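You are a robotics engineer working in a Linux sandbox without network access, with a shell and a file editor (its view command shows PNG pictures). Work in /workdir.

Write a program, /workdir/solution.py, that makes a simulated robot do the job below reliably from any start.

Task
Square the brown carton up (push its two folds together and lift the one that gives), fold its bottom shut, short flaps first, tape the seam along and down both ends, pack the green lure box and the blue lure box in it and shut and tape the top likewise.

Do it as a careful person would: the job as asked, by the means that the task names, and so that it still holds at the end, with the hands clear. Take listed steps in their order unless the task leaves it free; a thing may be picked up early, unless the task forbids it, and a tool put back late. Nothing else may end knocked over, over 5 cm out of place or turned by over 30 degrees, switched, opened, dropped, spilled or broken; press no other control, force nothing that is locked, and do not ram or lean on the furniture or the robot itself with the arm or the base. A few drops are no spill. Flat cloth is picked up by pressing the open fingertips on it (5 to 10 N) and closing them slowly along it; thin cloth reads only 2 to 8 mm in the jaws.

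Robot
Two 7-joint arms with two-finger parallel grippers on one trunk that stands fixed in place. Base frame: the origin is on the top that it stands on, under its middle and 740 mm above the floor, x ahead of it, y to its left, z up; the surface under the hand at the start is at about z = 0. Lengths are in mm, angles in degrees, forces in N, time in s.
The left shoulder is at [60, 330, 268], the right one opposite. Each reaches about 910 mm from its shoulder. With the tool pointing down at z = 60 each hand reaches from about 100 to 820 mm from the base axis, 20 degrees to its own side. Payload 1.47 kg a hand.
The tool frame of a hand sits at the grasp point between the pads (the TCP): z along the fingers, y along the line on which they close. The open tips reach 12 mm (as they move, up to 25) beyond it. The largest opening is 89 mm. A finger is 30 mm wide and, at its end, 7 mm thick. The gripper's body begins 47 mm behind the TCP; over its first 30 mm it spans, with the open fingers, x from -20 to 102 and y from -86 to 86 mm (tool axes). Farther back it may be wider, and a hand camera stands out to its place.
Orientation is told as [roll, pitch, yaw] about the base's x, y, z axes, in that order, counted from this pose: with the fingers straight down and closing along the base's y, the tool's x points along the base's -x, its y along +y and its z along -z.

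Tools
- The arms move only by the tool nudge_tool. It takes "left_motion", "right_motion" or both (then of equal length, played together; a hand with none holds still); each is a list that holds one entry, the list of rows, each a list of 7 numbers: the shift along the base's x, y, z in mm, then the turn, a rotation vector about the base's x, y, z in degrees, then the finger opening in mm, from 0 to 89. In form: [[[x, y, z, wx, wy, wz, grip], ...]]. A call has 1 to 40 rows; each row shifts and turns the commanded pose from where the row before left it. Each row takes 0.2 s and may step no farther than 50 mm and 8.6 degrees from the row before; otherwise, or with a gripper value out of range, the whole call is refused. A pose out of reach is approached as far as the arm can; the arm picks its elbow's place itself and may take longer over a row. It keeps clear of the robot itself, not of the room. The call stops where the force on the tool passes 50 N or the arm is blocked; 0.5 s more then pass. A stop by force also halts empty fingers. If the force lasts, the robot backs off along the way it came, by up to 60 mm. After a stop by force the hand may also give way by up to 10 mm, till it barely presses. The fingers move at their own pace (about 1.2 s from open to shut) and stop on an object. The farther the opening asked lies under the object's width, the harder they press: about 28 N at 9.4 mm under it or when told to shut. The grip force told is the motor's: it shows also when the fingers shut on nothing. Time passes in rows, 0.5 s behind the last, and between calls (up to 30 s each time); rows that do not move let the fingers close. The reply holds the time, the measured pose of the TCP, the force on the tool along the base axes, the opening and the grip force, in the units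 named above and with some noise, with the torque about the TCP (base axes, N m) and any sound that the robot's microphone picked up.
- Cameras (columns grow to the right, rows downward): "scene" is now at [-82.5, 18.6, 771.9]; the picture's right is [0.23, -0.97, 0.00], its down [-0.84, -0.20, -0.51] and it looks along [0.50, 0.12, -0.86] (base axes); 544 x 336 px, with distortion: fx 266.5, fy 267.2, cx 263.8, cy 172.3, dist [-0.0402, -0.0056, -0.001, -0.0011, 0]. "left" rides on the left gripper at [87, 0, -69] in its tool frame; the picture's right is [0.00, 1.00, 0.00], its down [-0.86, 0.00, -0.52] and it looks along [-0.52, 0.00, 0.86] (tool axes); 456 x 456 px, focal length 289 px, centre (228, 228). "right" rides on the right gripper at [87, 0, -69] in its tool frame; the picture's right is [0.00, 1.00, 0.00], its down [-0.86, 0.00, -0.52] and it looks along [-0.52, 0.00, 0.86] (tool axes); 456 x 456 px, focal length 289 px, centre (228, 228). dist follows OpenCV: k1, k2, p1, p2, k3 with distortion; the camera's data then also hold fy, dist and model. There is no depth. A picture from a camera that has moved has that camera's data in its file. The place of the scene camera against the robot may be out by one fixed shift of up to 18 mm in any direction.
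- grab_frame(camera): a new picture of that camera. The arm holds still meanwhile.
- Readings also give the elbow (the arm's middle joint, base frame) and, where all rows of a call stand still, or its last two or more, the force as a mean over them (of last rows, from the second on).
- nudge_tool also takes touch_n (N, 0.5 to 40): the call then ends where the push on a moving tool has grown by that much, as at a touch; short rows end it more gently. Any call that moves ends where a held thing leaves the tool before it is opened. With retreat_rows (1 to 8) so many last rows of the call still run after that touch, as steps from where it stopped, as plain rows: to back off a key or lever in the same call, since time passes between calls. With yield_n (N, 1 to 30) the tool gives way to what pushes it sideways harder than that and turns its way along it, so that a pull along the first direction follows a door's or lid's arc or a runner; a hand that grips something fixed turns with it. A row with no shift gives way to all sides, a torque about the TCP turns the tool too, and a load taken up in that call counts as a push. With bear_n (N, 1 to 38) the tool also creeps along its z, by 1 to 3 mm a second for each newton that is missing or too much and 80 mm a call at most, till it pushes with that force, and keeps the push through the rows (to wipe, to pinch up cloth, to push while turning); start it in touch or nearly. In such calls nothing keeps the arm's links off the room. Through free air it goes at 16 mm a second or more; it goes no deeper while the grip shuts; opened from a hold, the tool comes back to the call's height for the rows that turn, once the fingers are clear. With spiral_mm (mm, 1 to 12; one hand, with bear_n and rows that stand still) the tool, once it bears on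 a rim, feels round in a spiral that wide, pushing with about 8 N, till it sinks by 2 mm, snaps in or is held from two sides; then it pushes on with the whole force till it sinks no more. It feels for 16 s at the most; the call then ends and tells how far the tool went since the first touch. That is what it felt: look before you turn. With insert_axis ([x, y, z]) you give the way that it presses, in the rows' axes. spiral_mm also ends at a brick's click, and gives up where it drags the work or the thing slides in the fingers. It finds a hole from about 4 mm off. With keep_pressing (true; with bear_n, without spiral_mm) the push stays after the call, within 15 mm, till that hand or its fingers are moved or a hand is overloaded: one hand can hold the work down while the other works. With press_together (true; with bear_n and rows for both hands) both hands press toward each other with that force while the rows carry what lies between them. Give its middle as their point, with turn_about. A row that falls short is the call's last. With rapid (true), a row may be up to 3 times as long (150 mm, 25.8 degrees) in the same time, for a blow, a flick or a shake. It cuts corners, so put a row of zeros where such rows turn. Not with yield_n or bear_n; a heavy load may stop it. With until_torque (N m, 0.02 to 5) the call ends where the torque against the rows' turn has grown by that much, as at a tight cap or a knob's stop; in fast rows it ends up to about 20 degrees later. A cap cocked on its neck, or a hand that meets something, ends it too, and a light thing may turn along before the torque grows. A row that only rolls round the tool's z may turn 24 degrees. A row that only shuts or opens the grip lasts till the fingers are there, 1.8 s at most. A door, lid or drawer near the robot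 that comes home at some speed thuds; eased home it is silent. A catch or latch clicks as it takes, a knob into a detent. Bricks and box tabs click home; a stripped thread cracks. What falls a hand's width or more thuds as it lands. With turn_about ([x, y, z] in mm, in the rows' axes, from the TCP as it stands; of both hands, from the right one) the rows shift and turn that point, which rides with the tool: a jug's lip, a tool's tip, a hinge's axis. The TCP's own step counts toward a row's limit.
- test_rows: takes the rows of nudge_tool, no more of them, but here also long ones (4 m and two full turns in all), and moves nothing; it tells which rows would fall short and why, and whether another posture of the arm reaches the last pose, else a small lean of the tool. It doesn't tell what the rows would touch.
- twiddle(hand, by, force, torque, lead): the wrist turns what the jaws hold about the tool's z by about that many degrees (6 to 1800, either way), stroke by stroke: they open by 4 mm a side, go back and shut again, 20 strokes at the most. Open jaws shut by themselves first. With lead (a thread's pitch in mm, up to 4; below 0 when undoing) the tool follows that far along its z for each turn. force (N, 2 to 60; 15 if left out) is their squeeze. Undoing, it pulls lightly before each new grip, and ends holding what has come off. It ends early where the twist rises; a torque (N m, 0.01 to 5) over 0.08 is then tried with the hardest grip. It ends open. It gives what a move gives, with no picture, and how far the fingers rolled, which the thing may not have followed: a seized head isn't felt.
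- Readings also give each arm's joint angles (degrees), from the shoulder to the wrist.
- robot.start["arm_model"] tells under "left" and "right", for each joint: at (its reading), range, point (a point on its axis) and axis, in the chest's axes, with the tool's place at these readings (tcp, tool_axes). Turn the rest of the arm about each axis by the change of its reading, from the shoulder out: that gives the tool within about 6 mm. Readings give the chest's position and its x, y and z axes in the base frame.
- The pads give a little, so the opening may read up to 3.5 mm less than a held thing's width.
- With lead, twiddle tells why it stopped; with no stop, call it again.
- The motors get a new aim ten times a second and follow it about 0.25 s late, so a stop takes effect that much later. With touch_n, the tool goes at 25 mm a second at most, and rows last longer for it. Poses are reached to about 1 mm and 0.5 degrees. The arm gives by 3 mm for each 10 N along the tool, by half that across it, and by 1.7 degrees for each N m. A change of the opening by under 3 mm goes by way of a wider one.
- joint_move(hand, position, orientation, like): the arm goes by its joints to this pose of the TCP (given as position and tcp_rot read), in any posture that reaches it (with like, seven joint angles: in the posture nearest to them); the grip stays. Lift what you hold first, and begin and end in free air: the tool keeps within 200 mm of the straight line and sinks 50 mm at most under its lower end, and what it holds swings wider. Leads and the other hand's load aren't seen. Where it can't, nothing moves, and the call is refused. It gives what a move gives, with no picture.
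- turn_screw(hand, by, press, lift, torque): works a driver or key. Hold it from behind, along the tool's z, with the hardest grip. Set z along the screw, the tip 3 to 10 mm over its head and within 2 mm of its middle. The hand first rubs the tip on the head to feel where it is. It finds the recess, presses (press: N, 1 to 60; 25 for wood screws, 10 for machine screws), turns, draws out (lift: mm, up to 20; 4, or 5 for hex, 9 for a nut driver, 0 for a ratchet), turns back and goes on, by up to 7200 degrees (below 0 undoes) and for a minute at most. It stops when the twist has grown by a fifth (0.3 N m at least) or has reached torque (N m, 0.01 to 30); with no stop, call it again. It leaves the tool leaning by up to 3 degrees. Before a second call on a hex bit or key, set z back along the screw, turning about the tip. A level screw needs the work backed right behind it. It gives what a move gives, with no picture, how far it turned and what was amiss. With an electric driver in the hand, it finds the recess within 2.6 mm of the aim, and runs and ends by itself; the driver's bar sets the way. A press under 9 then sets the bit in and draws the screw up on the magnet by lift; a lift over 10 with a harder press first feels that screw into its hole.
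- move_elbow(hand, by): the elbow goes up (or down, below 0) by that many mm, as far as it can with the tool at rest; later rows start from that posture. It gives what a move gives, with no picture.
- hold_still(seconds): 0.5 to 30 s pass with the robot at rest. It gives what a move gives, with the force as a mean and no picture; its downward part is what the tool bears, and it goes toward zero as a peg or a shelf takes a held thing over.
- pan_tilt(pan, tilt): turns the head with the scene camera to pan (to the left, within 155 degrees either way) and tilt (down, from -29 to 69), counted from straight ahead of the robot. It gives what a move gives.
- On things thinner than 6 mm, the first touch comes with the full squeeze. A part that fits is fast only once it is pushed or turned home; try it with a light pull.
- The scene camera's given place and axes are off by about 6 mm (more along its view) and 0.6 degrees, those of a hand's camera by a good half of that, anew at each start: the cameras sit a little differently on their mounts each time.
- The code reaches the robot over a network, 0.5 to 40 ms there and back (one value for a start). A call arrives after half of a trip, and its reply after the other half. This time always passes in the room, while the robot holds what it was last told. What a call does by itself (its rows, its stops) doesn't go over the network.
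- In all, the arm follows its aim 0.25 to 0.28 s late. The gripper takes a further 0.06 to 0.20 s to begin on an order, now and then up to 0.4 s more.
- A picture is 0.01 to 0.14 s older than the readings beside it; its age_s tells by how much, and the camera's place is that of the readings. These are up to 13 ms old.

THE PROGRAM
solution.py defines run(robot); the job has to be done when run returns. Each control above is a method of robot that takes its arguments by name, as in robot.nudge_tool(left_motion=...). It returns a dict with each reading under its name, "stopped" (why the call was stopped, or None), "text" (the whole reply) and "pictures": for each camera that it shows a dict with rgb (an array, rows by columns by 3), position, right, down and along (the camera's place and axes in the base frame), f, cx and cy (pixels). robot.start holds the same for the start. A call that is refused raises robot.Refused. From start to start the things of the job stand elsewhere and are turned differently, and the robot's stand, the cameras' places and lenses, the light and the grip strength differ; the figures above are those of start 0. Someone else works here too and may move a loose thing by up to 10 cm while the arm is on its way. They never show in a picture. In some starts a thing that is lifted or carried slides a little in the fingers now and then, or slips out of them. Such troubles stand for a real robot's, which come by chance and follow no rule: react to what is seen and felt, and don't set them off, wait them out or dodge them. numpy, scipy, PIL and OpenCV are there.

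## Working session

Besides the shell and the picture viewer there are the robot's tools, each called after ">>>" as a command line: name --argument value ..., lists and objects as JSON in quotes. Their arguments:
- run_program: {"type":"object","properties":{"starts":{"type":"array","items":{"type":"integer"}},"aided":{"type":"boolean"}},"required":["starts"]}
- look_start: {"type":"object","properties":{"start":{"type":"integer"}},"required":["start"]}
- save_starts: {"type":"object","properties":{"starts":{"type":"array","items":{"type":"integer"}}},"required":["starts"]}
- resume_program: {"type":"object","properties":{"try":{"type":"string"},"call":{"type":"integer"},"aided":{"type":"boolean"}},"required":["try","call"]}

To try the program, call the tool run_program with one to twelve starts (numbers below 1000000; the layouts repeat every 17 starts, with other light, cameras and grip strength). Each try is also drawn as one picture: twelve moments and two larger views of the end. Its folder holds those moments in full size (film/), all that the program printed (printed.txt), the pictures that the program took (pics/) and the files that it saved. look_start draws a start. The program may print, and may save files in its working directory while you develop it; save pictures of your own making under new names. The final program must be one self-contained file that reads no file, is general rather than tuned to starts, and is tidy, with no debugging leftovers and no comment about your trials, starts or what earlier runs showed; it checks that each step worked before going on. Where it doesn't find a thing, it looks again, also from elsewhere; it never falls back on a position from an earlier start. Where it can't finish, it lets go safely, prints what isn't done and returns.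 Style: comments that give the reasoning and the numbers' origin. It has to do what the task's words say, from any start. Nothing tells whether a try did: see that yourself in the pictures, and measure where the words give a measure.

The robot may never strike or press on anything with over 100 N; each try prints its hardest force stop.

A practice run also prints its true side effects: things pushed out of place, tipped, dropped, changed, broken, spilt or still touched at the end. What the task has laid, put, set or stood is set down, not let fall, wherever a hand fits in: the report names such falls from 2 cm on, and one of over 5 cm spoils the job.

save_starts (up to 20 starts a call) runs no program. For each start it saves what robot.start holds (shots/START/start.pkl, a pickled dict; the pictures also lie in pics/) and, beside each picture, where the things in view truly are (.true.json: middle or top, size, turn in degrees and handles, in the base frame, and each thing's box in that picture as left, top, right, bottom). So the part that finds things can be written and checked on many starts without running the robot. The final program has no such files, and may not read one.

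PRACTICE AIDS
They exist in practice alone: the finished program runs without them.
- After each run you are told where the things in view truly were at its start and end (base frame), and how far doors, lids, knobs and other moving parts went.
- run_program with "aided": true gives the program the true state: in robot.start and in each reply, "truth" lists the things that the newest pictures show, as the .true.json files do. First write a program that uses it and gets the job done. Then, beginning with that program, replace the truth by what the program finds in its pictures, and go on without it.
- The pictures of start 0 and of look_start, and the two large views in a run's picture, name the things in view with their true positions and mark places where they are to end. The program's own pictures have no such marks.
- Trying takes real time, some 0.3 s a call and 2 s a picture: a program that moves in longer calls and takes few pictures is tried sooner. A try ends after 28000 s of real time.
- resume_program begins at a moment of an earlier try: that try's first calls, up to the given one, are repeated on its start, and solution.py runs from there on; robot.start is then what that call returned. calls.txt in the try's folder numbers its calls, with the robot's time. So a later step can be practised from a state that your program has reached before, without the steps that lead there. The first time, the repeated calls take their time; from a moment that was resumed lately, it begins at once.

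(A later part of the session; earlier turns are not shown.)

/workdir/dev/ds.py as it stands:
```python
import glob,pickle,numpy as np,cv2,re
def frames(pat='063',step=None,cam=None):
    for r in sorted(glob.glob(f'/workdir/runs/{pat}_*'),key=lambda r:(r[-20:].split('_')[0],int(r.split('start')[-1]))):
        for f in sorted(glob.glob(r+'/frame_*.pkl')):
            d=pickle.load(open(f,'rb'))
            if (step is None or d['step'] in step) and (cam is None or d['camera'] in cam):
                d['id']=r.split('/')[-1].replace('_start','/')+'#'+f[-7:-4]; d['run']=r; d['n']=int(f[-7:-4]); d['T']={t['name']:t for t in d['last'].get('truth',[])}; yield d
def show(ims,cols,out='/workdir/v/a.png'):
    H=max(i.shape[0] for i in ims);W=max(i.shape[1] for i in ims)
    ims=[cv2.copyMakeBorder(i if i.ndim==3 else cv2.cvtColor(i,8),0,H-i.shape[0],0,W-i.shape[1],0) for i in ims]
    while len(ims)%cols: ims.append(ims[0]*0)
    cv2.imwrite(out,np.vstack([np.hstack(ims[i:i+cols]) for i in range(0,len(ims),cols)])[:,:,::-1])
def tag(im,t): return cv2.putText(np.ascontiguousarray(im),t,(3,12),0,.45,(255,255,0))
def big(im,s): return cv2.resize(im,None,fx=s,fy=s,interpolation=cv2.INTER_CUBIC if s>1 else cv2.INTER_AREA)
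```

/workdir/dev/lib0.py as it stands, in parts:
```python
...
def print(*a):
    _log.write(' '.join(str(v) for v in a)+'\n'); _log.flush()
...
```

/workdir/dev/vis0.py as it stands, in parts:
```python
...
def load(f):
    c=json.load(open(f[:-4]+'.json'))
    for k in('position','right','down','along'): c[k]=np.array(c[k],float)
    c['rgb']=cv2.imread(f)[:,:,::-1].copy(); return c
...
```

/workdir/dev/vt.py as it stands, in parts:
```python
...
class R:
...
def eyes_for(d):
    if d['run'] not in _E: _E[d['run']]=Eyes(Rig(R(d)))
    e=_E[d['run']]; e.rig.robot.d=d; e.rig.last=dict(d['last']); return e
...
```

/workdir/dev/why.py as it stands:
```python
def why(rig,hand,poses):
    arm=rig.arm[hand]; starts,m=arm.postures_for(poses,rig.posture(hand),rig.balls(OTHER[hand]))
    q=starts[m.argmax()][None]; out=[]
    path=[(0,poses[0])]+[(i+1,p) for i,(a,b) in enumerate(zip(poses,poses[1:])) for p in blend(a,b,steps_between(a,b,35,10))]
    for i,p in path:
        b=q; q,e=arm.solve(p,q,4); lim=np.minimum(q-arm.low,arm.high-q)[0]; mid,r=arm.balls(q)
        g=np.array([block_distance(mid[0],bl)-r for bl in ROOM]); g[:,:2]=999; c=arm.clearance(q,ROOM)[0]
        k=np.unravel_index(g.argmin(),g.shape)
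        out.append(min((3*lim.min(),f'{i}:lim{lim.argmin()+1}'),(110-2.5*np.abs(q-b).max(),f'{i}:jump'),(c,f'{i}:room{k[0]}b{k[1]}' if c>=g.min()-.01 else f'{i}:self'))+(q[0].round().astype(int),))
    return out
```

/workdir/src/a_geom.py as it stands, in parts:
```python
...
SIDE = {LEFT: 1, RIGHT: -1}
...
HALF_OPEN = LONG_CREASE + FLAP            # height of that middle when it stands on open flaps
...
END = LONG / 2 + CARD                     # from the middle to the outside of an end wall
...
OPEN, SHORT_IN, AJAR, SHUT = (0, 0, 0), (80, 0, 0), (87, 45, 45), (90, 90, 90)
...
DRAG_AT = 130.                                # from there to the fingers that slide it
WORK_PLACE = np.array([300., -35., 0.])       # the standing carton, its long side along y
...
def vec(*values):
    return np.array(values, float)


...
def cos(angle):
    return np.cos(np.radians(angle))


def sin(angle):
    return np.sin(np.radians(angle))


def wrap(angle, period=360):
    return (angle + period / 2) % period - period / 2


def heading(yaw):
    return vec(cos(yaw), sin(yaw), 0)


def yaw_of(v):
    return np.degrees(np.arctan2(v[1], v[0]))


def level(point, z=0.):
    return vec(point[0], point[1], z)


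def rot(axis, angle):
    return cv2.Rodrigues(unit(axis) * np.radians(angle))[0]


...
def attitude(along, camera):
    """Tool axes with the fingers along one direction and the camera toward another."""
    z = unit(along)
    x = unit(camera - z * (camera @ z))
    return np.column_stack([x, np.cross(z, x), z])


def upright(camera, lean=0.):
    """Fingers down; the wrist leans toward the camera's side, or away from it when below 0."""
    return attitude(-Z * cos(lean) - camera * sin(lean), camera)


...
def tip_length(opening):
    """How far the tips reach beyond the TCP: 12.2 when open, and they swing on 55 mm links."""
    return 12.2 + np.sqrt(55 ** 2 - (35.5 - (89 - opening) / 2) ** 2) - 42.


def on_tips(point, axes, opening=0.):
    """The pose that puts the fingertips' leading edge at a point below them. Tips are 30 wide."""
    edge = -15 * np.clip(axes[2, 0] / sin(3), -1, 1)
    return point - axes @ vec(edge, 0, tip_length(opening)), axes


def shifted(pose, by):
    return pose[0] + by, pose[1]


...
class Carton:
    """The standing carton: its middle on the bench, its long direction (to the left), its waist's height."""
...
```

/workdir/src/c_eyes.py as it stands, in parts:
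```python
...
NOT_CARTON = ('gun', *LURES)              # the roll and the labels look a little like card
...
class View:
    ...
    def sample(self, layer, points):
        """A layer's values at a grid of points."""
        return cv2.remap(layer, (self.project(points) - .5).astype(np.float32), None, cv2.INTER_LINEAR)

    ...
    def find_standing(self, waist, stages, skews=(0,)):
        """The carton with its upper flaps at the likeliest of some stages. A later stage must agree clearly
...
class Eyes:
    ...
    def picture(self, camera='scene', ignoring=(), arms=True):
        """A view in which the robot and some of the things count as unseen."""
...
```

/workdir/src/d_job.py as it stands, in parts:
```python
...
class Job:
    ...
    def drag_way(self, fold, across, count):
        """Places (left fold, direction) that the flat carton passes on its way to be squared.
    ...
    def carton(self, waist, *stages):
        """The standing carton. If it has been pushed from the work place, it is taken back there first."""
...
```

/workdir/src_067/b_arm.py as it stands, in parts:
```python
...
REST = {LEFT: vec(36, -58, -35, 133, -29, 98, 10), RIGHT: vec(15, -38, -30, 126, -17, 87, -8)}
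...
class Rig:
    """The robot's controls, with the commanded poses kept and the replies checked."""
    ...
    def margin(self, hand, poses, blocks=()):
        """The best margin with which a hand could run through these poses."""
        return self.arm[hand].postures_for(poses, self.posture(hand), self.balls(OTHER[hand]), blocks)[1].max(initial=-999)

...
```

```bash
cd /workdir/dev; grep -h -m1 'find_lying' ../runs/06[3-9]_start{0,17,34}/log.txt ../runs/07*_start{0,17,34}/log.txt 2>/dev/null; cat > t18.py <<'EOF'
from vt import *
exec(open('/workdir/src/d_job.py').read())
seen=pickle.load(open('/tmp/flats.pkl','rb'))
d=next(d for d in frames('073',step=(0,),cam=('scene',))); job=Job(R(d)); rig=job.rig
ch=np.random.RandomState(0)
for k in sorted(seen):
  for rep in range(2):
    fold,across=seen[k]; fold=fold+level(ch.uniform(-15,15,2))*rep
    twist=wrap(90-yaw_of(across)); out=[]
    for hand in HANDS:
      for sign in(-1,1):
        for lean in (0,15,30,-15):
            poses=[on_tips(place - direction * DRAG_AT + Z * 13, upright(rot(Z, twist * step / 10) @ across * sign,lean*sign), 89) for step, (place, direction) in enumerate(job.drag_way(fold, across, 10))]
            out.append(int(max(-99,rig.margin(hand,[shifted(poses[0], Z * 110)] + poses))))
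    print(k,np.array(out).reshape(4,4).tolist())
EOF
python3 t18.py
```

```text
   > find_lying (0.95 [ 85.4 -44.2   0. ] y176.8 1.96)
   > find_lying (0.95 [ 85.3 -44.3   0. ] y176.8 1.95)
   > find_lying (0.97 [110.8 -36.4   0. ] y176.8 1.99)
0 [[65, 66, 21, 56], [18, 19, 21, 18], [58, 59, 21, 56], [46, 40, 21, 57]]
0 [[65, 66, 21, 56], [18, 20, 21, 18], [59, 59, 21, 56], [46, 40, 21, 57]]
1 [[65, 66, 61, 56], [37, 56, 18, 34], [65, 66, 61, 56], [65, 56, 30, 66]]
1 [[65, 66, 61, 56], [36, 54, 30, 31], [65, 66, 61, 56], [65, 56, 30, 66]]
2 [[28, 28, 25, 16], [12, 22, 25, 16], [18, 46, 44, 0], [28, 56, 30, 0]]
2 [[35, 35, 31, 22], [15, 27, 30, 22], [20, 48, 41, 5], [30, 56, 30, 4]]
3 [[-18, -23, -2, -37], [2, 14, 30, -37], [-5, 18, 18, -99], [-57, 20, 30, -99]]
3 [[-30, -39, -20, -54], [-14, -2, 28, -54], [-99, 3, 5, -99], [-99, 12, 30, -99]]
4 [[65, 66, 61, 56], [34, 56, 30, 31], [56, 66, 56, 45], [65, 56, 30, 53]]
4 [[65, 66, 61, 56], [47, 56, 30, 32], [64, 66, 60, 53], [65, 56, 30, 62]]
5 [[32, 33, 13, 21], [8, 17, 13, 21], [22, 47, 35, 8], [31, 47, 30, 8]]
5 [[36, 38, 12, 27], [7, 19, 12, 27], [26, 41, 31, 12], [35, 41, 30, 13]]
6 [[65, 66, 61, 56], [41, 56, 30, 34], [36, 59, 53, 21], [51, 56, 30, 25]]
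6 [[65, 66, 61, 56], [37, 56, 30, 31], [38, 64, 51, 22], [53, 56, 30, 32]]
7 [[33, 38, 50, 25], [22, 23, 30, 23], [6, 26, 48, -72], [20, 39, 30, -8]]
7 [[37, 42, 50, 23], [22, 23, 30, 22], [10, 29, 39, -60], [22, 35, 30, -6]]
8 [[26, 31, 46, 22], [22, 22, 30, 22], [2, 22, 50, -99], [16, 36, 30, -99]]
8 [[23, 27, 38, 13], [21, 22, 30, 13], [0, 24, 40, -99], [13, 34, 30, -99]]
9 [[-3, -9, 2, -27], [7, 16, 30, -27], [-99, 11, 22, -99], [-99, 20, 30, -99]]
9 [[8, 3, 16, -13], [21, 30, 30, -13], [-4, 16, 32, -99], [-5, 27, 30, -99]]
10 [[35, 34, 32, 37], [35, 18, 22, 28], [35, 34, 32, 34], [35, 34, 30, 37]]
10 [[43, 41, 38, 45], [35, 27, 30, 28], [43, 41, 37, 28], [43, 41, 30, 35]]
11 [[-6, -5, 21, -14], [26, 41, 30, -14], [16, 19, 31, -99], [9, 36, 30, -99]]
11 [[-17, -19, 7, -28], [12, 27, 30, -28], [9, 18, 18, -99], [1, 29, 30, -99]]
12 [[28, 32, 44, 23], [21, 22, 30, 21], [3, 23, 44, -99], [18, 37, 30, -99]]
12 [[27, 31, 47, 23], [21, 22, 30, 21], [3, 22, 47, -99], [17, 37, 30, -99]]
13 [[65, 66, 61, 56], [25, 35, 30, 25], [36, 58, 52, 26], [53, 56, 30, 36]]
13 [[65, 66, 61, 56], [24, 24, 30, 24], [30, 49, 54, 17], [45, 56, 30, 28]]
14 [[-13, -18, 1, -32], [6, 18, 30, -32], [-4, 18, 21, -99], [-54, 20, 30, -99]]
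14 [[-16, -22, -4, -37], [0, 12, 30, -37], [-99, 13, 17, -99], [-99, 16, 30, -99]]
15 [[8, 2, 14, -15], [18, 27, 30, -15], [-8, 14, 32, -99], [-68, 25, 30, -99]]
15 [[12, 5, 14, -13], [15, 21, 30, -13], [-99, 10, 32, -99], [-99, 22, 30, -99]]
16 [[3, 4, 31, -4], [36, 50, 30, -4], [16, 29, 41, -99], [16, 42, 30, -99]]
16 [[2, 2, 27, -7], [32, 46, 30, -7], [18, 26, 36, -99], [14, 38, 30, -99]]
```

```bash
cd /workdir/dev; W=170 ./lg 073/40 255 292 | cut -c1-170; echo; grep -n '===== 7\|===== 8' ../runs/073_start36/log.txt
```

```text
#255 489s pic scene brown@[226,-33,119]y-90t90 lbf:90.0 rbf:90.0 
 > find_standing (0.96 [303.8 -34.9] y90.0 skew0.1 (90, 90, 90))
#256 489s pic scene brown@[226,-33,119]y-90t90 lbf:90.0 rbf:90.0 
 > taped 111111111111111111111
#257 492s L [301 446 330] F[-0.4 0.2 -0.3] w59.9 R [ 344 -478 344] F[0.7 0.1 0.4] w59.6 
#258 494s joint L [310 144 217] F[ 0.3 -0.8 -0.5] w59.9 q[ 18 -26 -12 152 44 71 84] 
#259 497s joint R [ 310 -214 217] F[-1. 0.5 0.2] w59.6 q[ 11 -26 -19 150 35 79 79] 
#260 499s L [309 108 138] F[-0.8 -0.1 0.9] w59.9 R [ 309 -180 138] F[ 0.7 0. -1.1] w59.6 
#261 500s L [309 105 137] F[-0.6 -0.6 -0.2] w59.9 R [ 309 -176 139] F[-0.4 0. 0.2] w59.6 
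#262 501s L [310 104 137] F[-0.5 3. 0.5] w59.9 R [ 310 -174 138] F[ 0.6 -2.5 -0.4] w60.0 
#263 502s L [311 104 137] F[-0.1 6.2 -0.1] w59.9 R [ 311 -173 138] F[ 0. -6.1 0.1] w60.0 
#264 503s L [311 104 137] F[-0.6 10.4 0.2] w60.5 R [ 311 -173 138] F[-0.5 -9.9 -0.2] w60.3 
#265 505s L [312 104 137] F[ 1.1 13.3 0.7] w60.8 R [ 312 -173 139] F[ 0.7 -13.1 -1. ] w60.8 
#266 507s L [328 103 168] F[-1.5 10.9 -0.6] w60.0 R [ 328 -174 169] F[ 0.5 -11.5 -0.9] w60.8 
#267 508s L [327 102 168] F[-0.8 12.8 -0.2] w60.4 R [ 328 -174 168] F[ 0.7 -13.7 0.2] w60.8 
#268 510s L [345 101 173] F[-1. 10.4 -1.4] w61.3 R [ 345 -171 174] F[ 0.4 -10.1 -0.1] w60.8 
#269 511s L [344 100 174] F[-0.1 12.7 -0.5] w61.4 R [ 346 -171 174] F[ -0.5 -12.2 -0.6] w61.0 
#270 513s L [356 101 184] F[-0.8 1.4 -0.5] w60.2 R [ 356 -171 185] F[-0.1 -1.8 0.3] w59.6 STOP row 7 (left hand): the held thing left the tool; the commanded p 
#271 514s L [356 97 183] F[-1.1 5.3 -1. ] w61.2 R [ 354 -167 184] F[ 0.2 -5.2 -0.8] w61.3 
#272 515s L [355 94 184] F[-0.1 4.1 -0.6] w61.2 R [ 354 -163 184] F[ 0.8 -2.8 -0.5] w61.7 
#273 517s L [355 92 183] F[ 0.7 4.1 -0.9] w61.2 R [ 355 -161 184] F[ 0.4 -4.5 0.2] w62.0 
#274 518s L [354 91 183] F[-1.3 5.4 -0.4] w61.2 R [ 356 -160 184] F[-0.3 -5.9 0.3] w62.0 
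#275 520s L [354 92 183] F[-0.4 6.1 0.3] w61.2 R [ 356 -159 184] F[-0.6 -6.7 0. ] w62.0 
#276 521s L [354 89 183] F[-0.6 5.2 0.1] w61.2 R [ 355 -157 184] F[ 0.2 -5.6 -0.2] w61.4 
#277 522s L [354 88 184] F[ 0.2 7.3 -0.7] w61.2 R [ 355 -156 184] F[-0.5 -8.1 0.5] w62.3 
#278 523s L [354 87 184] F[0.1 8.4 0.7] w61.7 R [ 355 -155 184] F[ 0.8 -8.1 -1. ] w63.1 
#279 524s L [355 85 184] F[ 0.4 8.9 -0.7] w62.1 R [ 355 -154 185] F[-0.8 -7.8 0.2] w63.1 
#280 526s L [356 84 184] F[0.2 4.3 0.5] w60.5 R [ 355 -153 184] F[-0.4 -2.6 0.3] w63.2 STOP row 3 (right hand): the held thing left the tool; the commanded 
#281 527s L [355 81 185] F[0.1 4.8 0.2] w61.5 R [ 353 -150 184] F[-0.3 -3.6 0.3] w64.0 
#282 529s L [355 78 184] F[ 0.1 3.6 -0.1] w66.9 R [ 354 -148 184] F[ 0.3 -3.8 -0.2] w60.7 
TROUBLE the hands find no hold on the carton ['self.carry_carton(carton, True)', 'keep_squeeze(leg[-1])']
#283 529s pic scene bbf:89.9 brown@[341,-45,50]y-88t5 bw:90.2 fbf:90.2 lbf:89.9 rbf:89.9
#284 530s L [355 89 184] F[ 1.4 4.7 -0.1] w61.2 STOP row 3 (left hand): the held thing left the tool; the commanded p 
#285 531s L [355 91 279] F[0. 3.2 0.5] w60.7 
#286 533s R [ 355 -161 278] F[ 0.6 -0.3 0. ] w59.7 thud 
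#287 536s joint R [ 344 -478 344] F[-0.3 -0.8 -0.7] w59.7 q[ 15 -38 -30 125 -17 87 -8] 
#288 539s joint L [301 445 330] F[ 0.1 -0.5 -0.3] w59.3 q[ 33 -56 -34 133 -27 96 7] 
===== 7 turn the carton over call 288
#289 539s pic scene brown@[312,39,2]y-91t0 bw:90.2 lbf:89.9 
 > find_lure green (0.83 [112.7 113.8 16. ] y59.0)
#290 539s pic scene brown@[312,39,2]y-91t0 bw:90.2 lbf:89.9 
 > find_lure blue (0.86 [211.9 292.7 16. ] y34.0)
#291 539s pic scene brown@[312,39,2]y-91t0 bw:90.2 lbf:89.9 
 > find_standing (0.95 [344.4 36.6] y90.1 skew0.6 (90, 90, 90))
#292 539s pic scene brown@[312,39,2]y-91t0 bw:90.2 lbf:89.9 
 > taped 000000000000000000000

309:===== 7 turn the carton over call 240
352:===== 8 pack the green lure box call 276
```

```bash
cd /workdir/dev; W=170 ./lg 073/36 250 277 | cut -c1-170; for r in ../runs/0{6[3-9],7[0-3]}_*; do awk '/^===== 7/{p=1} /^===== 8/{p=0} p&&/nudge L/&&/ R /{ if (match($0,/F\[[^]]*\]/)) {s=substr($0,RSTART+2,RLENGTH-3); n=split(s,a," "); printf "%d ",a[2]} } END{print ""}' $r/log.txt | sed "s|^|${r##*/} |" | grep ' [0-9].* [0-9]'; done | cut -c1-130 | tail -50
```

```text
#250 493s L [306 110 138] F[-1.2 3.1 1. ] w60.6 R [ 308 -168 138] F[-0.6 -3.2 -0.3] w60.1 
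#251 494s L [307 110 138] F[-1.2 9.3 0.1] w60.6 R [ 309 -167 138] F[ 1.5 -9.4 0. ] w60.4 
#252 495s L [307 110 138] F[-0.6 10.8 1.1] w60.6 R [ 309 -167 138] F[ 1.4 -10.7 -1. ] w60.4 
#253 497s L [308 110 138] F[-1.4 13.7 0. ] w60.9 R [ 310 -167 138] F[ 0.4 -14.2 -0.4] w60.7 
#254 499s L [324 109 167] F[-1.2 11.5 -1.3] w51.6 R [ 327 -170 170] F[ 1.8 -12.7 0.5] w60.7 
#255 501s L [342 105 174] F[-1.2 9. -1.1] w60.8 R [ 344 -167 176] F[ 1.4 -9.2 0.5] w60.7 
#256 502s L [342 104 173] F[-0.6 10.3 -1.5] w60.8 R [ 344 -168 175] F[ 1.6 -10.8 0.8] w60.7 
#257 503s L [343 105 174] F[-1.1 12.2 -0.6] w61.0 R [ 344 -167 175] F[ 1.2 -12.4 0.7] w61.2 
#258 505s L [353 103 184] F[-0.5 12.3 -2.1] w61.0 R [ 355 -167 186] F[ 0.8 -11.3 1. ] w61.2 
#259 507s L [352 103 164] F[-0.6 1.4 0.5] w59.7 R [ 354 -171 165] F[-0.2 -2.4 -0.9] w60.7 STOP row 6 (right hand): the held thing left the tool; the commanded 
#260 508s L [352 103 161] F[ 0.2 11.3 -0.1] w62.0 R [ 351 -169 161] F[ -0.4 -11.7 -0.7] w52.4 
#261 509s L [351 102 161] F[ 0.5 9.4 -0.3] w60.9 R [ 351 -167 161] F[ 0.1 -9.9 -0.2] w61.5 
#262 510s L [352 102 161] F[-0.3 12.3 -0.1] w61.2 R [ 352 -167 162] F[ -0.3 -10.8 0.7] w61.5 
#263 513s L [336 103 132] F[-0.2 4.7 -1.5] w59.1 R [ 336 -171 134] F[-0.4 -3.4 -0.4] w63.9 STOP row 7 (right hand): the held thing left the tool; the commanded 
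#264 514s L [335 101 132] F[0.7 8.4 0.3] w61.4 R [ 336 -168 133] F[ 0.2 -8.7 2. ] w62.5 
#265 516s L [335 101 133] F[ 0.5 11.9 0.7] w61.4 R [ 335 -168 134] F[ -0.1 -11.2 0.6] w62.5 
#266 518s L [306 97 73] F[0.7 8.7 4.5] w61.4 R [ 306 -167 70] F[ 2.6 -7.9 1.8] w62.0 
#267 519s L [306 97 73] F[-0.4 9.6 4.4] w61.4 R [ 306 -167 70] F[ 1.5 -11. -1. ] w62.0 
#268 520s L [306 97 73] F[-0.2 11.8 3.9] w61.5 R [ 306 -166 70] F[ 1.2 -11.1 -0.3] w61.9 
#269 521s L [306 97 73] F[-0.7 13.2 5. ] w61.5 R [ 307 -166 70] F[ 0.9 -12.1 -0.2] w61.9 
#270 523s L [307 97 71] F[-0.3 13.4 8.6] w61.5 R [ 307 -166 69] F[ 1. -11.3 1.4] w62.3 
#271 524s L [305 110 71] F[-0.1 -0.4 -0.7] w55.2 R [ 304 -179 72] F[-0.7 0.3 -0.2] w59.6 STOP row 3 (left hand): the held thing left the tool; the commanded p 
#272 526s L [305 133 200] F[0.4 0.2 0. ] w60.3 R [ 306 -204 199] F[-0.1 0.3 0.2] w60.1 
#273 529s joint R [ 345 -478 344] F[ 0. -0.8 0.7] w59.5 q[ 15 -38 -30 126 -17 86 -7] 
#274 532s joint L [302 446 330] F[-0.2 0.4 0.3] w60.3 q[ 32 -56 -34 133 -27 96 7] 
#275 532s pic scene brown@[434,-34,45]y-89t90 
 > find_standing (0.89 [360.8 -35.9] y92.2 skew0.6 (0, 0, 0))
#276 532s pic scene brown@[434,-34,45]y-89t90 
 > taped 000000000000000000000
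===== 8 pack the green lure box call 276
#277 532s pic scene brown@[434,-34,45]y-89t90 
 > find_standing (0.89 [360.8 -35.8] y92.2 skew0.4 (0, 0, 0))
063_start0 0 -1 0 
063_start1 0 -1 0 
063_start11 0 -1 0 
063_start12 0 -1 0 
063_start2 0 -2 0 
063_start3 1 -1 0 
063_start4 0 -1 0 
063_start5 0 -1 0 
063_start6 0 -2 0 
063_start8 0 -1 0 
063_start9 0 -1 0 
073_start33 0 0 0 3 8 10 13 9 11 12 11 13 11 12 12 13 15 14 15 15 15 14 0 0 
073_start34 0 0 0 4 10 10 14 10 11 11 12 10 12 11 12 14 15 14 16 15 15 15 0 0 
073_start35 0 0 0 2 9 10 10 13 11 12 10 12 11 12 12 13 13 13 14 15 15 16 14 0 0 
073_start36 0 0 0 3 9 10 13 11 9 10 12 12 1 11 9 12 4 8 11 8 9 11 13 13 0 0 
073_start39 0 0 0 3 9 12 11 11 8 12 11 12 12 12 14 13 14 13 12 14 15 0 0 
073_start40 0 0 0 3 6 10 13 10 12 10 12 1 5 4 4 5 6 5 7 8 8 4 4 3 
073_start41 0 0 0 2 8 11 13 12 10 11 11 10 12 13 14 13 15 14 14 15 14 16 0 0 
073_start42 0 0 0 2 7 10 14 11 11 10 13 10 12 12 12 15 16 13 15 15 15 0 0 
073_start43 0 0 0 3 8 13 11 11 9 10 12 11 11 12 14 16 14 12 14 15 16 0 0 
073_start44 0 0 0 4 8 9 12 11 10 11 11 11 11 11 12 13 18 15 14 14 12 14 13 16 0 0 
```

```bash
cd /workdir/dev; for r in ../runs/0{5[5-9],6*,7[0-3]}_*; do [ -f $r/log.txt ] && awk -v r=${r##*/} '/^=====/{p=($0~/turn/)} p&&/nudge L/&&/ R /{ if (match($0,/F\[[^]]*\]/)) {s=substr($0,RSTART+2,RLENGTH-3); n=split(s,a," "); o=o sprintf("%d%s ",a[2],($0~/left the tool/)?"!":""); if ($0~/ w5[0-7]/) o=o "w " } } p&&/pic scene/{ if (match($0,/brown@[^ ]*/)) b=substr($0,RSTART,RLENGTH)} END{if(o!="")print r,b,o}' $r/log.txt; done | cut -c1-150 | tail -70
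```

```text
063_start0  0 0 1 4 8 12 10 12 9 11 12 11 12 12 15 15 15 14 15 14 15 0! 0 
063_start1  0 -1 1 5 8 11 12 11 13 10 10 12 12 11 13 17 16 16 17 16 14 14 0! 0 
063_start11  1 0 0 2 7 10 10 15 12 10 13 12 11 12 13 15 15 15 13 14 12 14 0! 1 
063_start12  0 0 0 3 6 11 11 11 11 11 10 11 12 13 14 14 15 13 13 13 13 0! 0 
063_start2  0 0 0 3 8 10 12 12 8 11 13 11 13 12 12 14 14 15 0! 0 
063_start3  0 0 0 5 9 11 11 14 11 13 11 12 11 11 13 14 15 15 15 15 14 13 0! 0 
063_start4  0 0 0 4 8 10 12 11 10 12 10 11 12 13 14 13 14 14 12 12 12 0! 0 
063_start5  0 0 0 2 7 11 13 12 9 10 13 11 10 12 14 15 15 14 14 14 14 0! 0 
063_start6  0 0 0 3 7 10 14 13 8 12 10 13 11 12 15 15 14 14 15 13 0! 0 
063_start8  0 0 0 4 7 10 13 13 8 10 12 12 13 13 15 15 15 14 15 13 12 1! 0 
063_start9  0 0 0 3 9 11 12 12 9 12 10 11 11 13 12 14 13 14 14 13 13 13 0! 0 
065_start17 brown@[395,-3,45]y-96t90 0 0 0 3 8 10 13 12 13 10 10 11 12 12 13 14 14 14 14 14 15 15 0! 0 0 0 0 1 1 3 3 5 5 6 7 7 7 0 0 0 0 0 1 1 3 4 5 7
065_start22 brown@[380,-34,45]y-90t90 -1 0 0 4 7 11 13 11 11 10 12 11 12 12 12 14 15 15 13 14 15 16 0! 0 
066_start17 brown@[378,-35,45]y-90t90 0 0 0 5 9 10 13 10 12 9 12 10 12 12 14 15 16 15 14 15 15 15 0! 0 
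066_start19 brown@[376,-35,45]y-90t90 0 0 0 3 8 11 11 10 12 10 12 11 11 12 11 13 14 15 13 13 12 14 0! 0 
066_start20 brown@[381,-35,45]y-90t90 0 0 0 3 8 10 12 10 13 10 11 12 12 10 11 14 17 14 14 14 14 13 14 13 1! 0 
066_start26 brown@[381,-36,45]y-91t90 0 0 0 2 7 9 12 9 12 10 11 12 11 14 16 18 15 16 14 14 16 0! 0 
066_start27 brown@[374,-35,45]y-91t90 0 0 0 3 7 11 13 10 12 11 11 11 10 11 12 11 17 14 14 15 15 14 13 0! 0 
067_start18 brown@[381,-36,45]y-90t90 0 0 0 2 9 11 12 9 12 10 12 12 11 12 17 13 13 13 12 13 14 14 0! 0 
067_start19 brown@[376,-35,45]y-90t90 0 0 0 4 8 10 12 12 9 10 11 11 11 12 14 15 16 14 16 15 16 16 0! 0 
067_start23 brown@[378,-35,45]y-90t90 0 0 0 3 7 11 13 13 10 11 11 13 11 12 13 13 12 13 13 15 16 0! 0 
067_start26 brown@[380,-35,45]y-90t90 0 0 2 5 8 11 10 13 10 14 10 14 10 12 12 14 13 14 15 14 15 15 14 0! 0 
067_start28 brown@[381,-35,45]y-91t90 0 0 0 3 8 10 13 11 8 11 11 11 12 14 15 14 13 13 14 0! 0 
067_start30 brown@[379,-36,45]y-90t90 0 0 0 4 6 11 13 13 11 10 11 12 11 12 12 14 15 14 14 14 16 0! 0 
067_start31 brown@[378,-36,45]y-91t90 0 0 0 4 8 10 12 11 12 10 12 12 12 11 14 13 14 14 13 14 14 0! 0 
067_start32 brown@[379,-36,45]y-90t90 0 0 0 3 9 10 13 9 12 10 12 9 11 12 13 14 16 16 15 15 15 17 16 0! 0 
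073_start33 brown@[380,-36,45]y-90t90 0 0 0 3 8 10 13 9 11 12 11 13 11 12 12 13 15 14 15 15 15 14 0! 0 
073_start34 brown@[380,-36,45]y-91t90 0 0 0 4 10 10 14 10 11 11 12 10 12 11 12 14 15 14 16 15 15 15 0! 0 
073_start35 brown@[380,-36,45]y-90t90 0 0 0 2 9 10 10 13 11 12 10 12 11 12 12 13 13 13 14 15 15 16 14 0! 0 
073_start36 brown@[434,-34,45]y-89t90 0 0 0 3 9 10 13 11 w 9 10 12 12 1! 11 w 9 12 4! 8 11 8 9 11 13 13 0! w 0 
073_start39 brown@[378,-34,45]y-90t90 0 0 0 3 9 12 11 11 8 12 11 12 12 12 14 13 14 13 12 14 15 0! 0 
073_start40 brown@[312,39,2]y-91t0 0 0 0 3 6 10 13 10 12 10 12 1! 5 4 4 5 6 5 7 8 8 4! 4 3 
073_start41 brown@[382,-34,45]y-90t90 0 0 0 2 8 11 13 12 10 11 11 10 12 13 14 13 15 14 14 15 14 16 0! 0 
073_start42 brown@[381,-35,45]y-89t90 0 0 0 2 7 10 14 11 11 10 13 10 12 12 12 15 16 13 15 15 15 0! 0 
073_start43 brown@[379,-34,45]y-90t90 0 0 0 3 8 13 11 11 9 10 12 11 11 12 14 16 14 12 14 15 16 0! 0 
073_start44 brown@[381,-35,45]y-90t90 0 0 0 4 8 9 12 11 10 11 11 11 11 11 12 13 18 15 14 14 12 14 13 16 0! 0 
```

```bash
cd /workdir/runs/073_start36; ls | grep -v frame_; sed -n 252,264p calls.txt | cut -c1-260; cat printed.txt | tail; W=170 ../../dev/lg 073/36 276 292 | cut -c1-170
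```

```text
calls.txt
film
film.png
log.txt
pics
printed.txt
solution.py
252 493.2 s nudge_tool
253 494.3 s nudge_tool
254 495.4 s nudge_tool
255 496.6 s nudge_tool
256 499.0 s nudge_tool
257 501.0 s nudge_tool
258 502.1 s nudge_tool
259 503.2 s nudge_tool
260 505.1 s nudge_tool
261 506.8 s nudge_tool
262 508.3 s nudge_tool
263 509.4 s nudge_tool
264 510.5 s nudge_tool
The carton is packed and taped.
#276 532s pic scene brown@[434,-34,45]y-89t90 
 > taped 000000000000000000000
===== 8 pack the green lure box call 276
#277 532s pic scene brown@[434,-34,45]y-89t90 
 > find_standing (0.89 [360.8 -35.8] y92.2 skew0.4 (0, 0, 0))
#278 532s pic scene brown@[434,-34,45]y-89t90 
 > find_lure green (0.85 [152.2 164.1 16. ] y31.0)
#279 532s pic scene brown@[434,-34,45]y-89t90 
 > find_lure blue (0.74 [264. 317.5 16. ] y-1.0)
#280 536s L [302 446 330] F[-0.3 -1.1 0.9] w60.3 R [ 345 -478 344] F[-0.2 -0.1 0.5] w59.5 
#281 538s joint L [365 140 153] F[ 0. 0.1 -0.4] w60.3 q[ 35 -7 -17 138 26 62 98] 
#282 541s joint R [ 377 -211 152] F[-0.7 0.4 -0.5] w59.5 q[ 19 -6 -12 137 22 68 87] 
#283 543s L [366 103 73] F[ 1. -1. 0.7] w60.3 R [ 376 -174 73] F[-0.3 0.4 0.3] w59.5 
#284 544s L [367 100 73] F[ 0. 1.4 -0.2] w60.3 R [ 376 -170 74] F[ 0.8 -1.4 -0.2] w60.0 
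#285 545s L [366 99 74] F[-0.4 4.4 0. ] w60.3 R [ 376 -170 74] F[ 1.1 -4.6 -0.6] w60.0 
#286 546s L [366 99 74] F[-1.6 6.6 1.3] w60.3 R [ 376 -170 74] F[-0.5 -8.3 2.5] w60.0 
#287 548s L [366 99 74] F[-1.2 9.3 -0.2] w60.3 R [ 376 -170 74] F[ -0.4 -10.4 0.9] w60.0 
#288 549s L [366 99 74] F[-1.4 11.7 2.3] w60.6 R [ 376 -169 74] F[ 0.1 -11.3 3.6] w60.0 
#289 550s L [366 99 73] F[-2. 13.9 2.3] w60.6 R [ 376 -169 74] F[ 0.5 -13.5 0.8] w60.0 
#290 552s L [356 99 82] F[-1.6 13.2 -0.3] w60.5 R [ 366 -170 83] F[ 0.9 -12.6 -0.4] w60.0 
#291 554s L [347 100 82] F[-1.7 13.5 0.1] w60.5 R [ 354 -169 84] F[ 1.4 -13.9 -0.6] w60.0 
#292 556s L [337 99 82] F[-0.9 14.6 0. ] w60.5 R [ 344 -169 83] F[ 1.1 -14. -1.1] w60.0 
```

```bash
cd /workdir/dev; cat > t19.py <<'EOF'
from vt import *
d=next(frames('071')); rig=Rig(R(d))
for h in HANDS: rig.last[h+'_joint angles']=list(REST[h])
def at(carton,hand,t,tilts,lean,gap=0):
    yaw=rot(Z,wrap(90-yaw_of(carton.along))*t)
    tilt=np.interp(t,(0,1),tilts)
    inward,up=-SIDE[hand]*(yaw@carton.along),yaw@rot(carton.along,lean-90*t)@Z
    axes,edge=attitude(inward*cos(tilt)-up*sin(tilt),-up),15*np.sign(tilt)
    middle=carton.middle+(WORK_PLACE-carton.middle)*t; middle[2]=np.interp(t,(0,.15,.5,.8,1),(79,100,110,90,55))
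    return middle-inward*(END+gap)+up*edge-axes@vec(-edge,0,tip_length(60)),axes
ch=np.random.RandomState(0); cases=[(WORK_PLACE+vec(*ch.uniform([-40,-70],[70,70]),0),90+ch.uniform(-15,15)) for _ in range(10)]
for tilts,lean in(((45,45),60),((55,55),50),((55,55),60),((55,55),70),((65,65),60),((65,65),70),((65,55),70),((60,45),75),((70,70),55),((-55,-55),-120),((-45,-45),-115)):
    out=[]
    for m,y in cases:
        c=Carton(m,heading(y),79)
        out.append(min(rig.margin(h,[shifted(at(c,h,0,tilts,lean,40),Z*80)]+[at(c,h,t,tilts,lean) for t in np.linspace(0,1,7)]) for h in HANDS))
    print(tilts,lean,np.array(out).astype(int))
print([c[0][:2].astype(int).tolist() for c in cases])
EOF
python3 t19.py
```

```text
(45, 45) 60 [ -19  -20  -34  -21  -21  -24  -66  -44 -999  -17]
(55, 55) 50 [-999 -999 -999 -999 -999 -999 -999 -999 -999 -999]
(55, 55) 60 [ -20  -25  -40  -20  -21 -999  -72  -54 -999  -24]
(55, 55) 70 [ -47  -52  -76  -24  -11  -32 -108  -89  -14  -60]
(65, 65) 60 [ -27 -999  -42 -999 -999 -999  -74  -59 -999  -36]
(65, 65) 70 [ -60  -64  -82  -38  -16  -40 -114  -99  -17  -76]
(65, 55) 70 [ -60  -64  -82  -38  -11  -40 -114  -99  -14  -76]
(60, 45) 75 [ -72  -76  -97  -49   -9  -54 -129 -112   -2  -86]
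(70, 70) 55 [ -34 -999  -32 -999 -999 -999  -52  -39 -999  -35]
(-55, -55) -120 [ -35  -38  -40 -999  -38 -999  -72  -54 -999  -35]
(-45, -45) -115 [-15 -20 -50 -13  -4  -6 -82 -60 -13 -25]
[[320, -4], [319, -45], [308, 19], [302, 5], [322, 24], [269, -102], [345, 16], [347, -40], [273, -15], [363, -31]]
```

```bash
cd /workdir/dev; cat > t19.py <<'EOF'
from vt import *
d=next(frames('071')); rig=Rig(R(d))
for h in HANDS: rig.last[h+'_joint angles']=list(REST[h])
def at(carton,hand,t,tilts,lean,off,gap=0):
    yaw=rot(Z,wrap(90-yaw_of(carton.along))*t)
    tilt=np.interp(t,(0,1),tilts)
    inward,up=-SIDE[hand]*(yaw@carton.along),yaw@rot(carton.along,lean-90*t)@Z
    axes,edge=attitude(inward*cos(tilt)-up*sin(tilt),-up),15*np.sign(tilt)
    middle=carton.middle+(WORK_PLACE-carton.middle)*t; middle[2]=np.interp(t,(0,.15,.5,.8,1),(79,100,110,90,55))
    return middle+yaw@rot(carton.along,-90*t)@Z*off-inward*(END+gap)+up*edge-axes@vec(-edge,0,tip_length(60)),axes
ch=np.random.RandomState(0); cases=[(WORK_PLACE+vec(*ch.uniform([-40,-70],[70,70]),0),90+ch.uniform(-15,15)) for _ in range(10)]
for lean in(-70,-90,-105,-120):
 for tilts in((-5,-38),(-20,-38),(-30,-45)):
  for off in(0,25):
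    out=[]
    for m,y in cases:
        c=Carton(m,heading(y),79)
        out.append(min(rig.margin(h,[shifted(at(c,h,0,tilts,lean,off,40),Z*80)]+[at(c,h,t,tilts,lean,off) for t in np.linspace(0,1,7)]) for h in HANDS))
    print(tilts,lean,off,np.array(out).astype(int))
print([(*c[0][:2].astype(int).tolist(),int(c[1])) for c in cases])
EOF
python3 t19.py
```

```text
(-5, -38) -70 0 [ -1  -1  -1  -1 -37  -2 -32 -18 -32 -37]
(-5, -38) -70 25 [ 16  23  12   9 -12 -16 -17  -3 -10 -12]
(-20, -38) -70 0 [-58 -49 -58 -55 -56  -9 -91 -63 -62 -62]
(-20, -38) -70 25 [-37 -37 -44 -37 -44  11 -76 -48 -37 -37]
(-30, -45) -70 0 [ -77  -77  -98  -77  -78  -48 -130 -104  -75  -62]
(-30, -45) -70 25 [ -52  -52  -83  -52  -62  -33 -115  -89  -52  -62]
(-5, -38) -90 0 [  0   0   0   0 -28  -5 -22  -4 -26 -28]
(-5, -38) -90 25 [ 21  21  21  21 -13 -19  -7  10  -2  -3]
(-20, -38) -90 0 [-28 -28 -44 -28 -38   0 -76 -49 -28 -28]
(-20, -38) -90 25 [ -3  -3 -29  -3 -13  18 -61 -47  -3  -7]
(-30, -45) -90 0 [ -34  -40  -76  -28  -38  -26 -108  -82  -28  -40]
(-30, -45) -90 25 [-19 -37 -61  -3 -13 -22 -93 -68  -8 -37]
(-5, -38) -105 0 [  2   2   2   2 -25  -9 -17   2 -20 -24]
(-5, -38) -105 25 [ -6  -6  -6  -6 -10 -22  -6  -6  -6  -6]
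(-20, -38) -105 0 [ -9  -7 -26  -7 -15   7 -59 -44 -11 -11]
(-20, -38) -105 25 [ -6  -6 -12  -6  -6  -6 -44 -42  -6  -6]
(-30, -45) -105 0 [-10 -33 -50  -8  -8 -16 -83 -57  -3 -33]
(-30, -45) -105 25 [-999 -999 -999 -999 -999 -999 -999 -999 -999 -999]
(-5, -38) -120 0 [-18 -18 -18 -21 -22 -25 -18 -18 -19 -20]
(-5, -38) -120 25 [-999 -999 -999 -999 -999 -999 -999 -999 -999 -999]
(-20, -38) -120 0 [-19 -20 -18 -19 -20 -19 -37 -34 -18 -20]
(-20, -38) -120 25 [-999 -999 -999 -999 -999 -999 -999 -999 -999 -999]
(-30, -45) -120 0 [ -25  -31  -20  -24  -26  -27  -51  -26 -999  -29]
(-30, -45) -120 25 [-999 -999 -999 -999 -999 -999 -999 -999 -999 -999]
[(320, -4, 93), (319, -45, 94), (308, 19, 103), (302, 5, 90), (322, 24, 77), (269, -102, 99), (345, 16, 104), (347, -40, 98), (273, -15, 79), (363, -31, 87)]
```

```bash
cd /workdir/dev; cat > t20.py <<'EOF'
from vt import *
from why import *
exec(open('why.py').read())
d=next(frames('071')); rig=Rig(R(d))
for h in HANDS: rig.last[h+'_joint angles']=list(REST[h])
def at(carton,hand,t,heights,bulge,gap=0):
            yaw, rolled = rot(Z, wrap(90 - yaw_of(carton.along)) * t), 180 * t
            inward, up = -SIDE[hand] * (yaw @ carton.along), yaw @ rot(carton.along, 20 - rolled) @ Z
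            tilt = np.interp(rolled, (0, 76, 180), (45, 0, -38))
            axes, edge = attitude(inward * cos(tilt) - up * sin(tilt), -up), 15 * np.sign(tilt)
            middle = carton.middle + (WORK_PLACE - carton.middle) * t + X * bulge * sin(rolled)
            middle[2] = np.interp(t, (0, .15, .5, .8, 1), heights)
            touch = middle - inward * (END + gap) + up * edge
            return touch - axes @ vec(-edge, 0, tip_length(60)), axes
ch=np.random.RandomState(0); cases=[(WORK_PLACE,90)]+[(WORK_PLACE+vec(*ch.uniform([-18,-18],[18,18]),0),90+ch.uniform(-8,8)) for _ in range(7)]
for heights in((119,155,185,140,55),(119,155,150,120,55),(119,152,130,110,55),(119,152,115,100,55)):
  for bulge in(50,25,0):
    out=[]
    for m,y in cases:
        c=Carton(m,heading(y),79)
        out.append(min(rig.margin(h,[shifted(at(c,h,0,heights,bulge,40),Z*80)]+[at(c,h,t,heights,bulge) for t in np.linspace(0,1,13)]) for h in HANDS))
    c=Carton(WORK_PLACE,Y,79)
    print(heights,bulge,np.array(out).astype(int),[min(why(rig,h,[at(c,h,t,heights,bulge) for t in np.linspace(0,1,13)]),key=lambda x:x[0])[1] for h in HANDS])
EOF
python3 t20.py
```

```text
(119, 155, 185, 140, 55) 50 [41 34 33  5 35 13 12 14] ['3:self', '8:room4b15']
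(119, 155, 185, 140, 55) 25 [ 25  19  17 -10  19  -1  -2  -1] ['3:self', '3:self']
(119, 155, 185, 140, 55) 0 [   7    1    0 -999    1  -16  -20  -19] ['3:self', '3:self']
(119, 155, 150, 120, 55) 50 [29 29 28  5 29 14 12 14] ['7:room5b15', '9:room4b15']
(119, 155, 150, 120, 55) 25 [27 20 18 -9 20  0 -1  0] ['3:self', '3:self']
(119, 155, 150, 120, 55) 0 [ 10   3   1 -27   3 -16 -17 -16] ['3:self', '3:self']
(119, 152, 130, 110, 55) 50 [11 11 11  5 11 11 11 11] ['7:room5b15', '9:room4b15']
(119, 152, 130, 110, 55) 25 [12 12 12 -8 12  0  0  1] ['7:room5b15', '3:self']
(119, 152, 130, 110, 55) 0 [ 12   5   4 -25   5 -15 -14 -15] ['3:self', '3:self']
(119, 152, 115, 100, 55) 50 [-2 -2 -2 -1 -2 -2 -1 -1] ['7:room5b15', '7:room8b22']
(119, 152, 115, 100, 55) 25 [-1  0  0 -7 -1 -2  0  1] ['7:room5b15', '7:room0b20']
(119, 152, 115, 100, 55) 0 [  6   6   5 -24   6 -15 -13 -14] ['7:room5b15', '3:self']
```

```bash
cd /workdir/dev; cat > t21.py <<'EOF'
from vt import *
import sys
ims=[]
for d in frames(sys.argv[1] if len(sys.argv)>1 else '073',step=(7,),cam=('scene',)):
    e=eyes_for(d); e.correction,e.bench=d['cal']; e.rig.things=d['things']
    b=d['T'].get('brown carton')
    v=e.picture(ignoring=NOT_CARTON); s,c=v.find_standing(HALF_OPEN,[SHUT])
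    if not c: continue
    hs=np.arange(15,150,9)
    pts=np.array([[c.at(-82,a,h) for a in range(-80,81,10)] for h in hs])
    blue=np.median(v.sample(v.tint[...,1],pts),axis=1); red=np.median(v.sample(v.tint[...,0],pts),axis=1)
    x=red-blue
    print(d['id'],f'{s:.2f}',b and int(b['tilt']),np.round((x-np.median(x))*100).astype(int))
EOF
python3 t21.py | awk '{k=substr($1,1,6); n[k]++; if (k=="073/40" || $1!=p) print; }' | tail -32
```

```text
073/40#256 0.96 90 [10  6  3  3  1  1 -3 -2  3  0  0  0 -1 -1 -2]
073/40#283 0.91 5 [-39 -29 -20 -16 -16 -15 -14   0  30  40  39  41  48  40   0]
073/40#289 0.95 0 [-17  -2  -1  -5   0  15  28  29  32  38  36  13  -2  -5  -5]
073/40#290 0.95 0 [-16  -5  -3  -6   0  15  28  28  31  35  37  12  -3  -6  -6]
073/40#291 0.95 0 [-17  -2  -3  -5   0  14  26  27  28  35  36  12  -3  -6  -7]
073/40#292 0.95 0 [-20  -4  -4  -6   0  12  25  26  29  36  38  11  -5  -7  -7]
073/40#293 0.95 0 [-20  -4  -5  -6   0  13  25  27  29  35  40  13  -3  -8  -9]
073/40#294 0.95 0 [-18  -2  -3  -5   0  14  26  28  29  35  37  13  -2  -5  -7]
073/41#236 0.93 90 [-33   0   0   0   0   3  -2   0   2   1   1   2   0  -1  -2]
073/41#237 0.93 90 [-34   0   1   0   1   3  -1  -1   1  -1   0   1  -1  -1  -1]
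073/41#238 0.93 90 [-33  -1   1   1   1   2  -2  -1   1   0   2   2  -1  -1  -1]
073/41#239 0.93 90 [-34  -1   2   0   0   1  -1   0   1  -1   1   2  -1  -1   0]
073/41#268 0.92 90 [-11   2   1   0   0   1   0  -4  -5   3   0  -1  -2  -2   0]
073/41#269 0.92 90 [-10   2   1   2   0   1   0  -4  -4   4   0  -1  -1  -2  -1]
073/42#248 0.96 90 [-16   1   0  -1   1   3  -2   0   2  -1   1   0  -2  -2   0]
073/42#249 0.96 90 [-18   2   0  -1   1   2  -3  -1   1   0   0   1   0  -1  -1]
073/42#250 0.96 90 [-15   2   1  -1   1   2  -1   0   0   0   0   1  -1   0  -1]
073/42#251 0.96 90 [-15   2   0  -1   1   2  -1   0   1  -1   0   1  -1   0  -1]
073/42#279 0.92 90 [-18   4   2   3   2   3   3   0  -5   2  -2  -1  -1  -2  -2]
073/42#280 0.92 90 [-18   3   2   2   2   3   1  -1  -7   3   0   0  -1  -1  -2]
073/43#230 0.93 90 [-40  -5   0   1   2   2   1   1   3   0   0  -2  -1   0  -1]
073/43#231 0.93 90 [-40  -6  -2   1   0   1   0   0   1  -1   0   0  -1   0  -2]
073/43#232 0.93 90 [-39  -5   2   2   2   2  -1   0   1   0   1   0   0   0   0]
073/43#233 0.93 90 [-41  -5   1   2   2   2   0   0   1  -1   0   0  -1  -1  -1]
073/43#261 0.90 90 [-29  -4   3   5   3   3   3   0  -1   2   0   0  -2  -1  -3]
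073/43#262 0.90 90 [-29  -5   2   3   3   4   2   1  -1   1   0   0  -1  -2  -3]
073/44#250 0.95 90 [-30   3   1   1   1   1  -3  -2   2   0   0  -1  -1   0  -1]
073/44#251 0.95 90 [-29   1   0   0   2   2   0   0   3   2   1   2   0   0  -1]
073/44#252 0.95 90 [-28   2   0   1   0   1  -4  -2   1   1   1   0  -1   0  -1]
073/44#253 0.95 90 [-31   1   0   0   0   2  -3  -2   2   1   0   0  -1   0  -1]
073/44#284 0.92 90 [-21   0   1   2   2   3   2  -1  -9   2   0   0  -4  -4  -3]
073/44#285 0.92 90 [-24   1   3   0   2   2   2  -1  -7   0   0  -1  -2  -3  -4]
```

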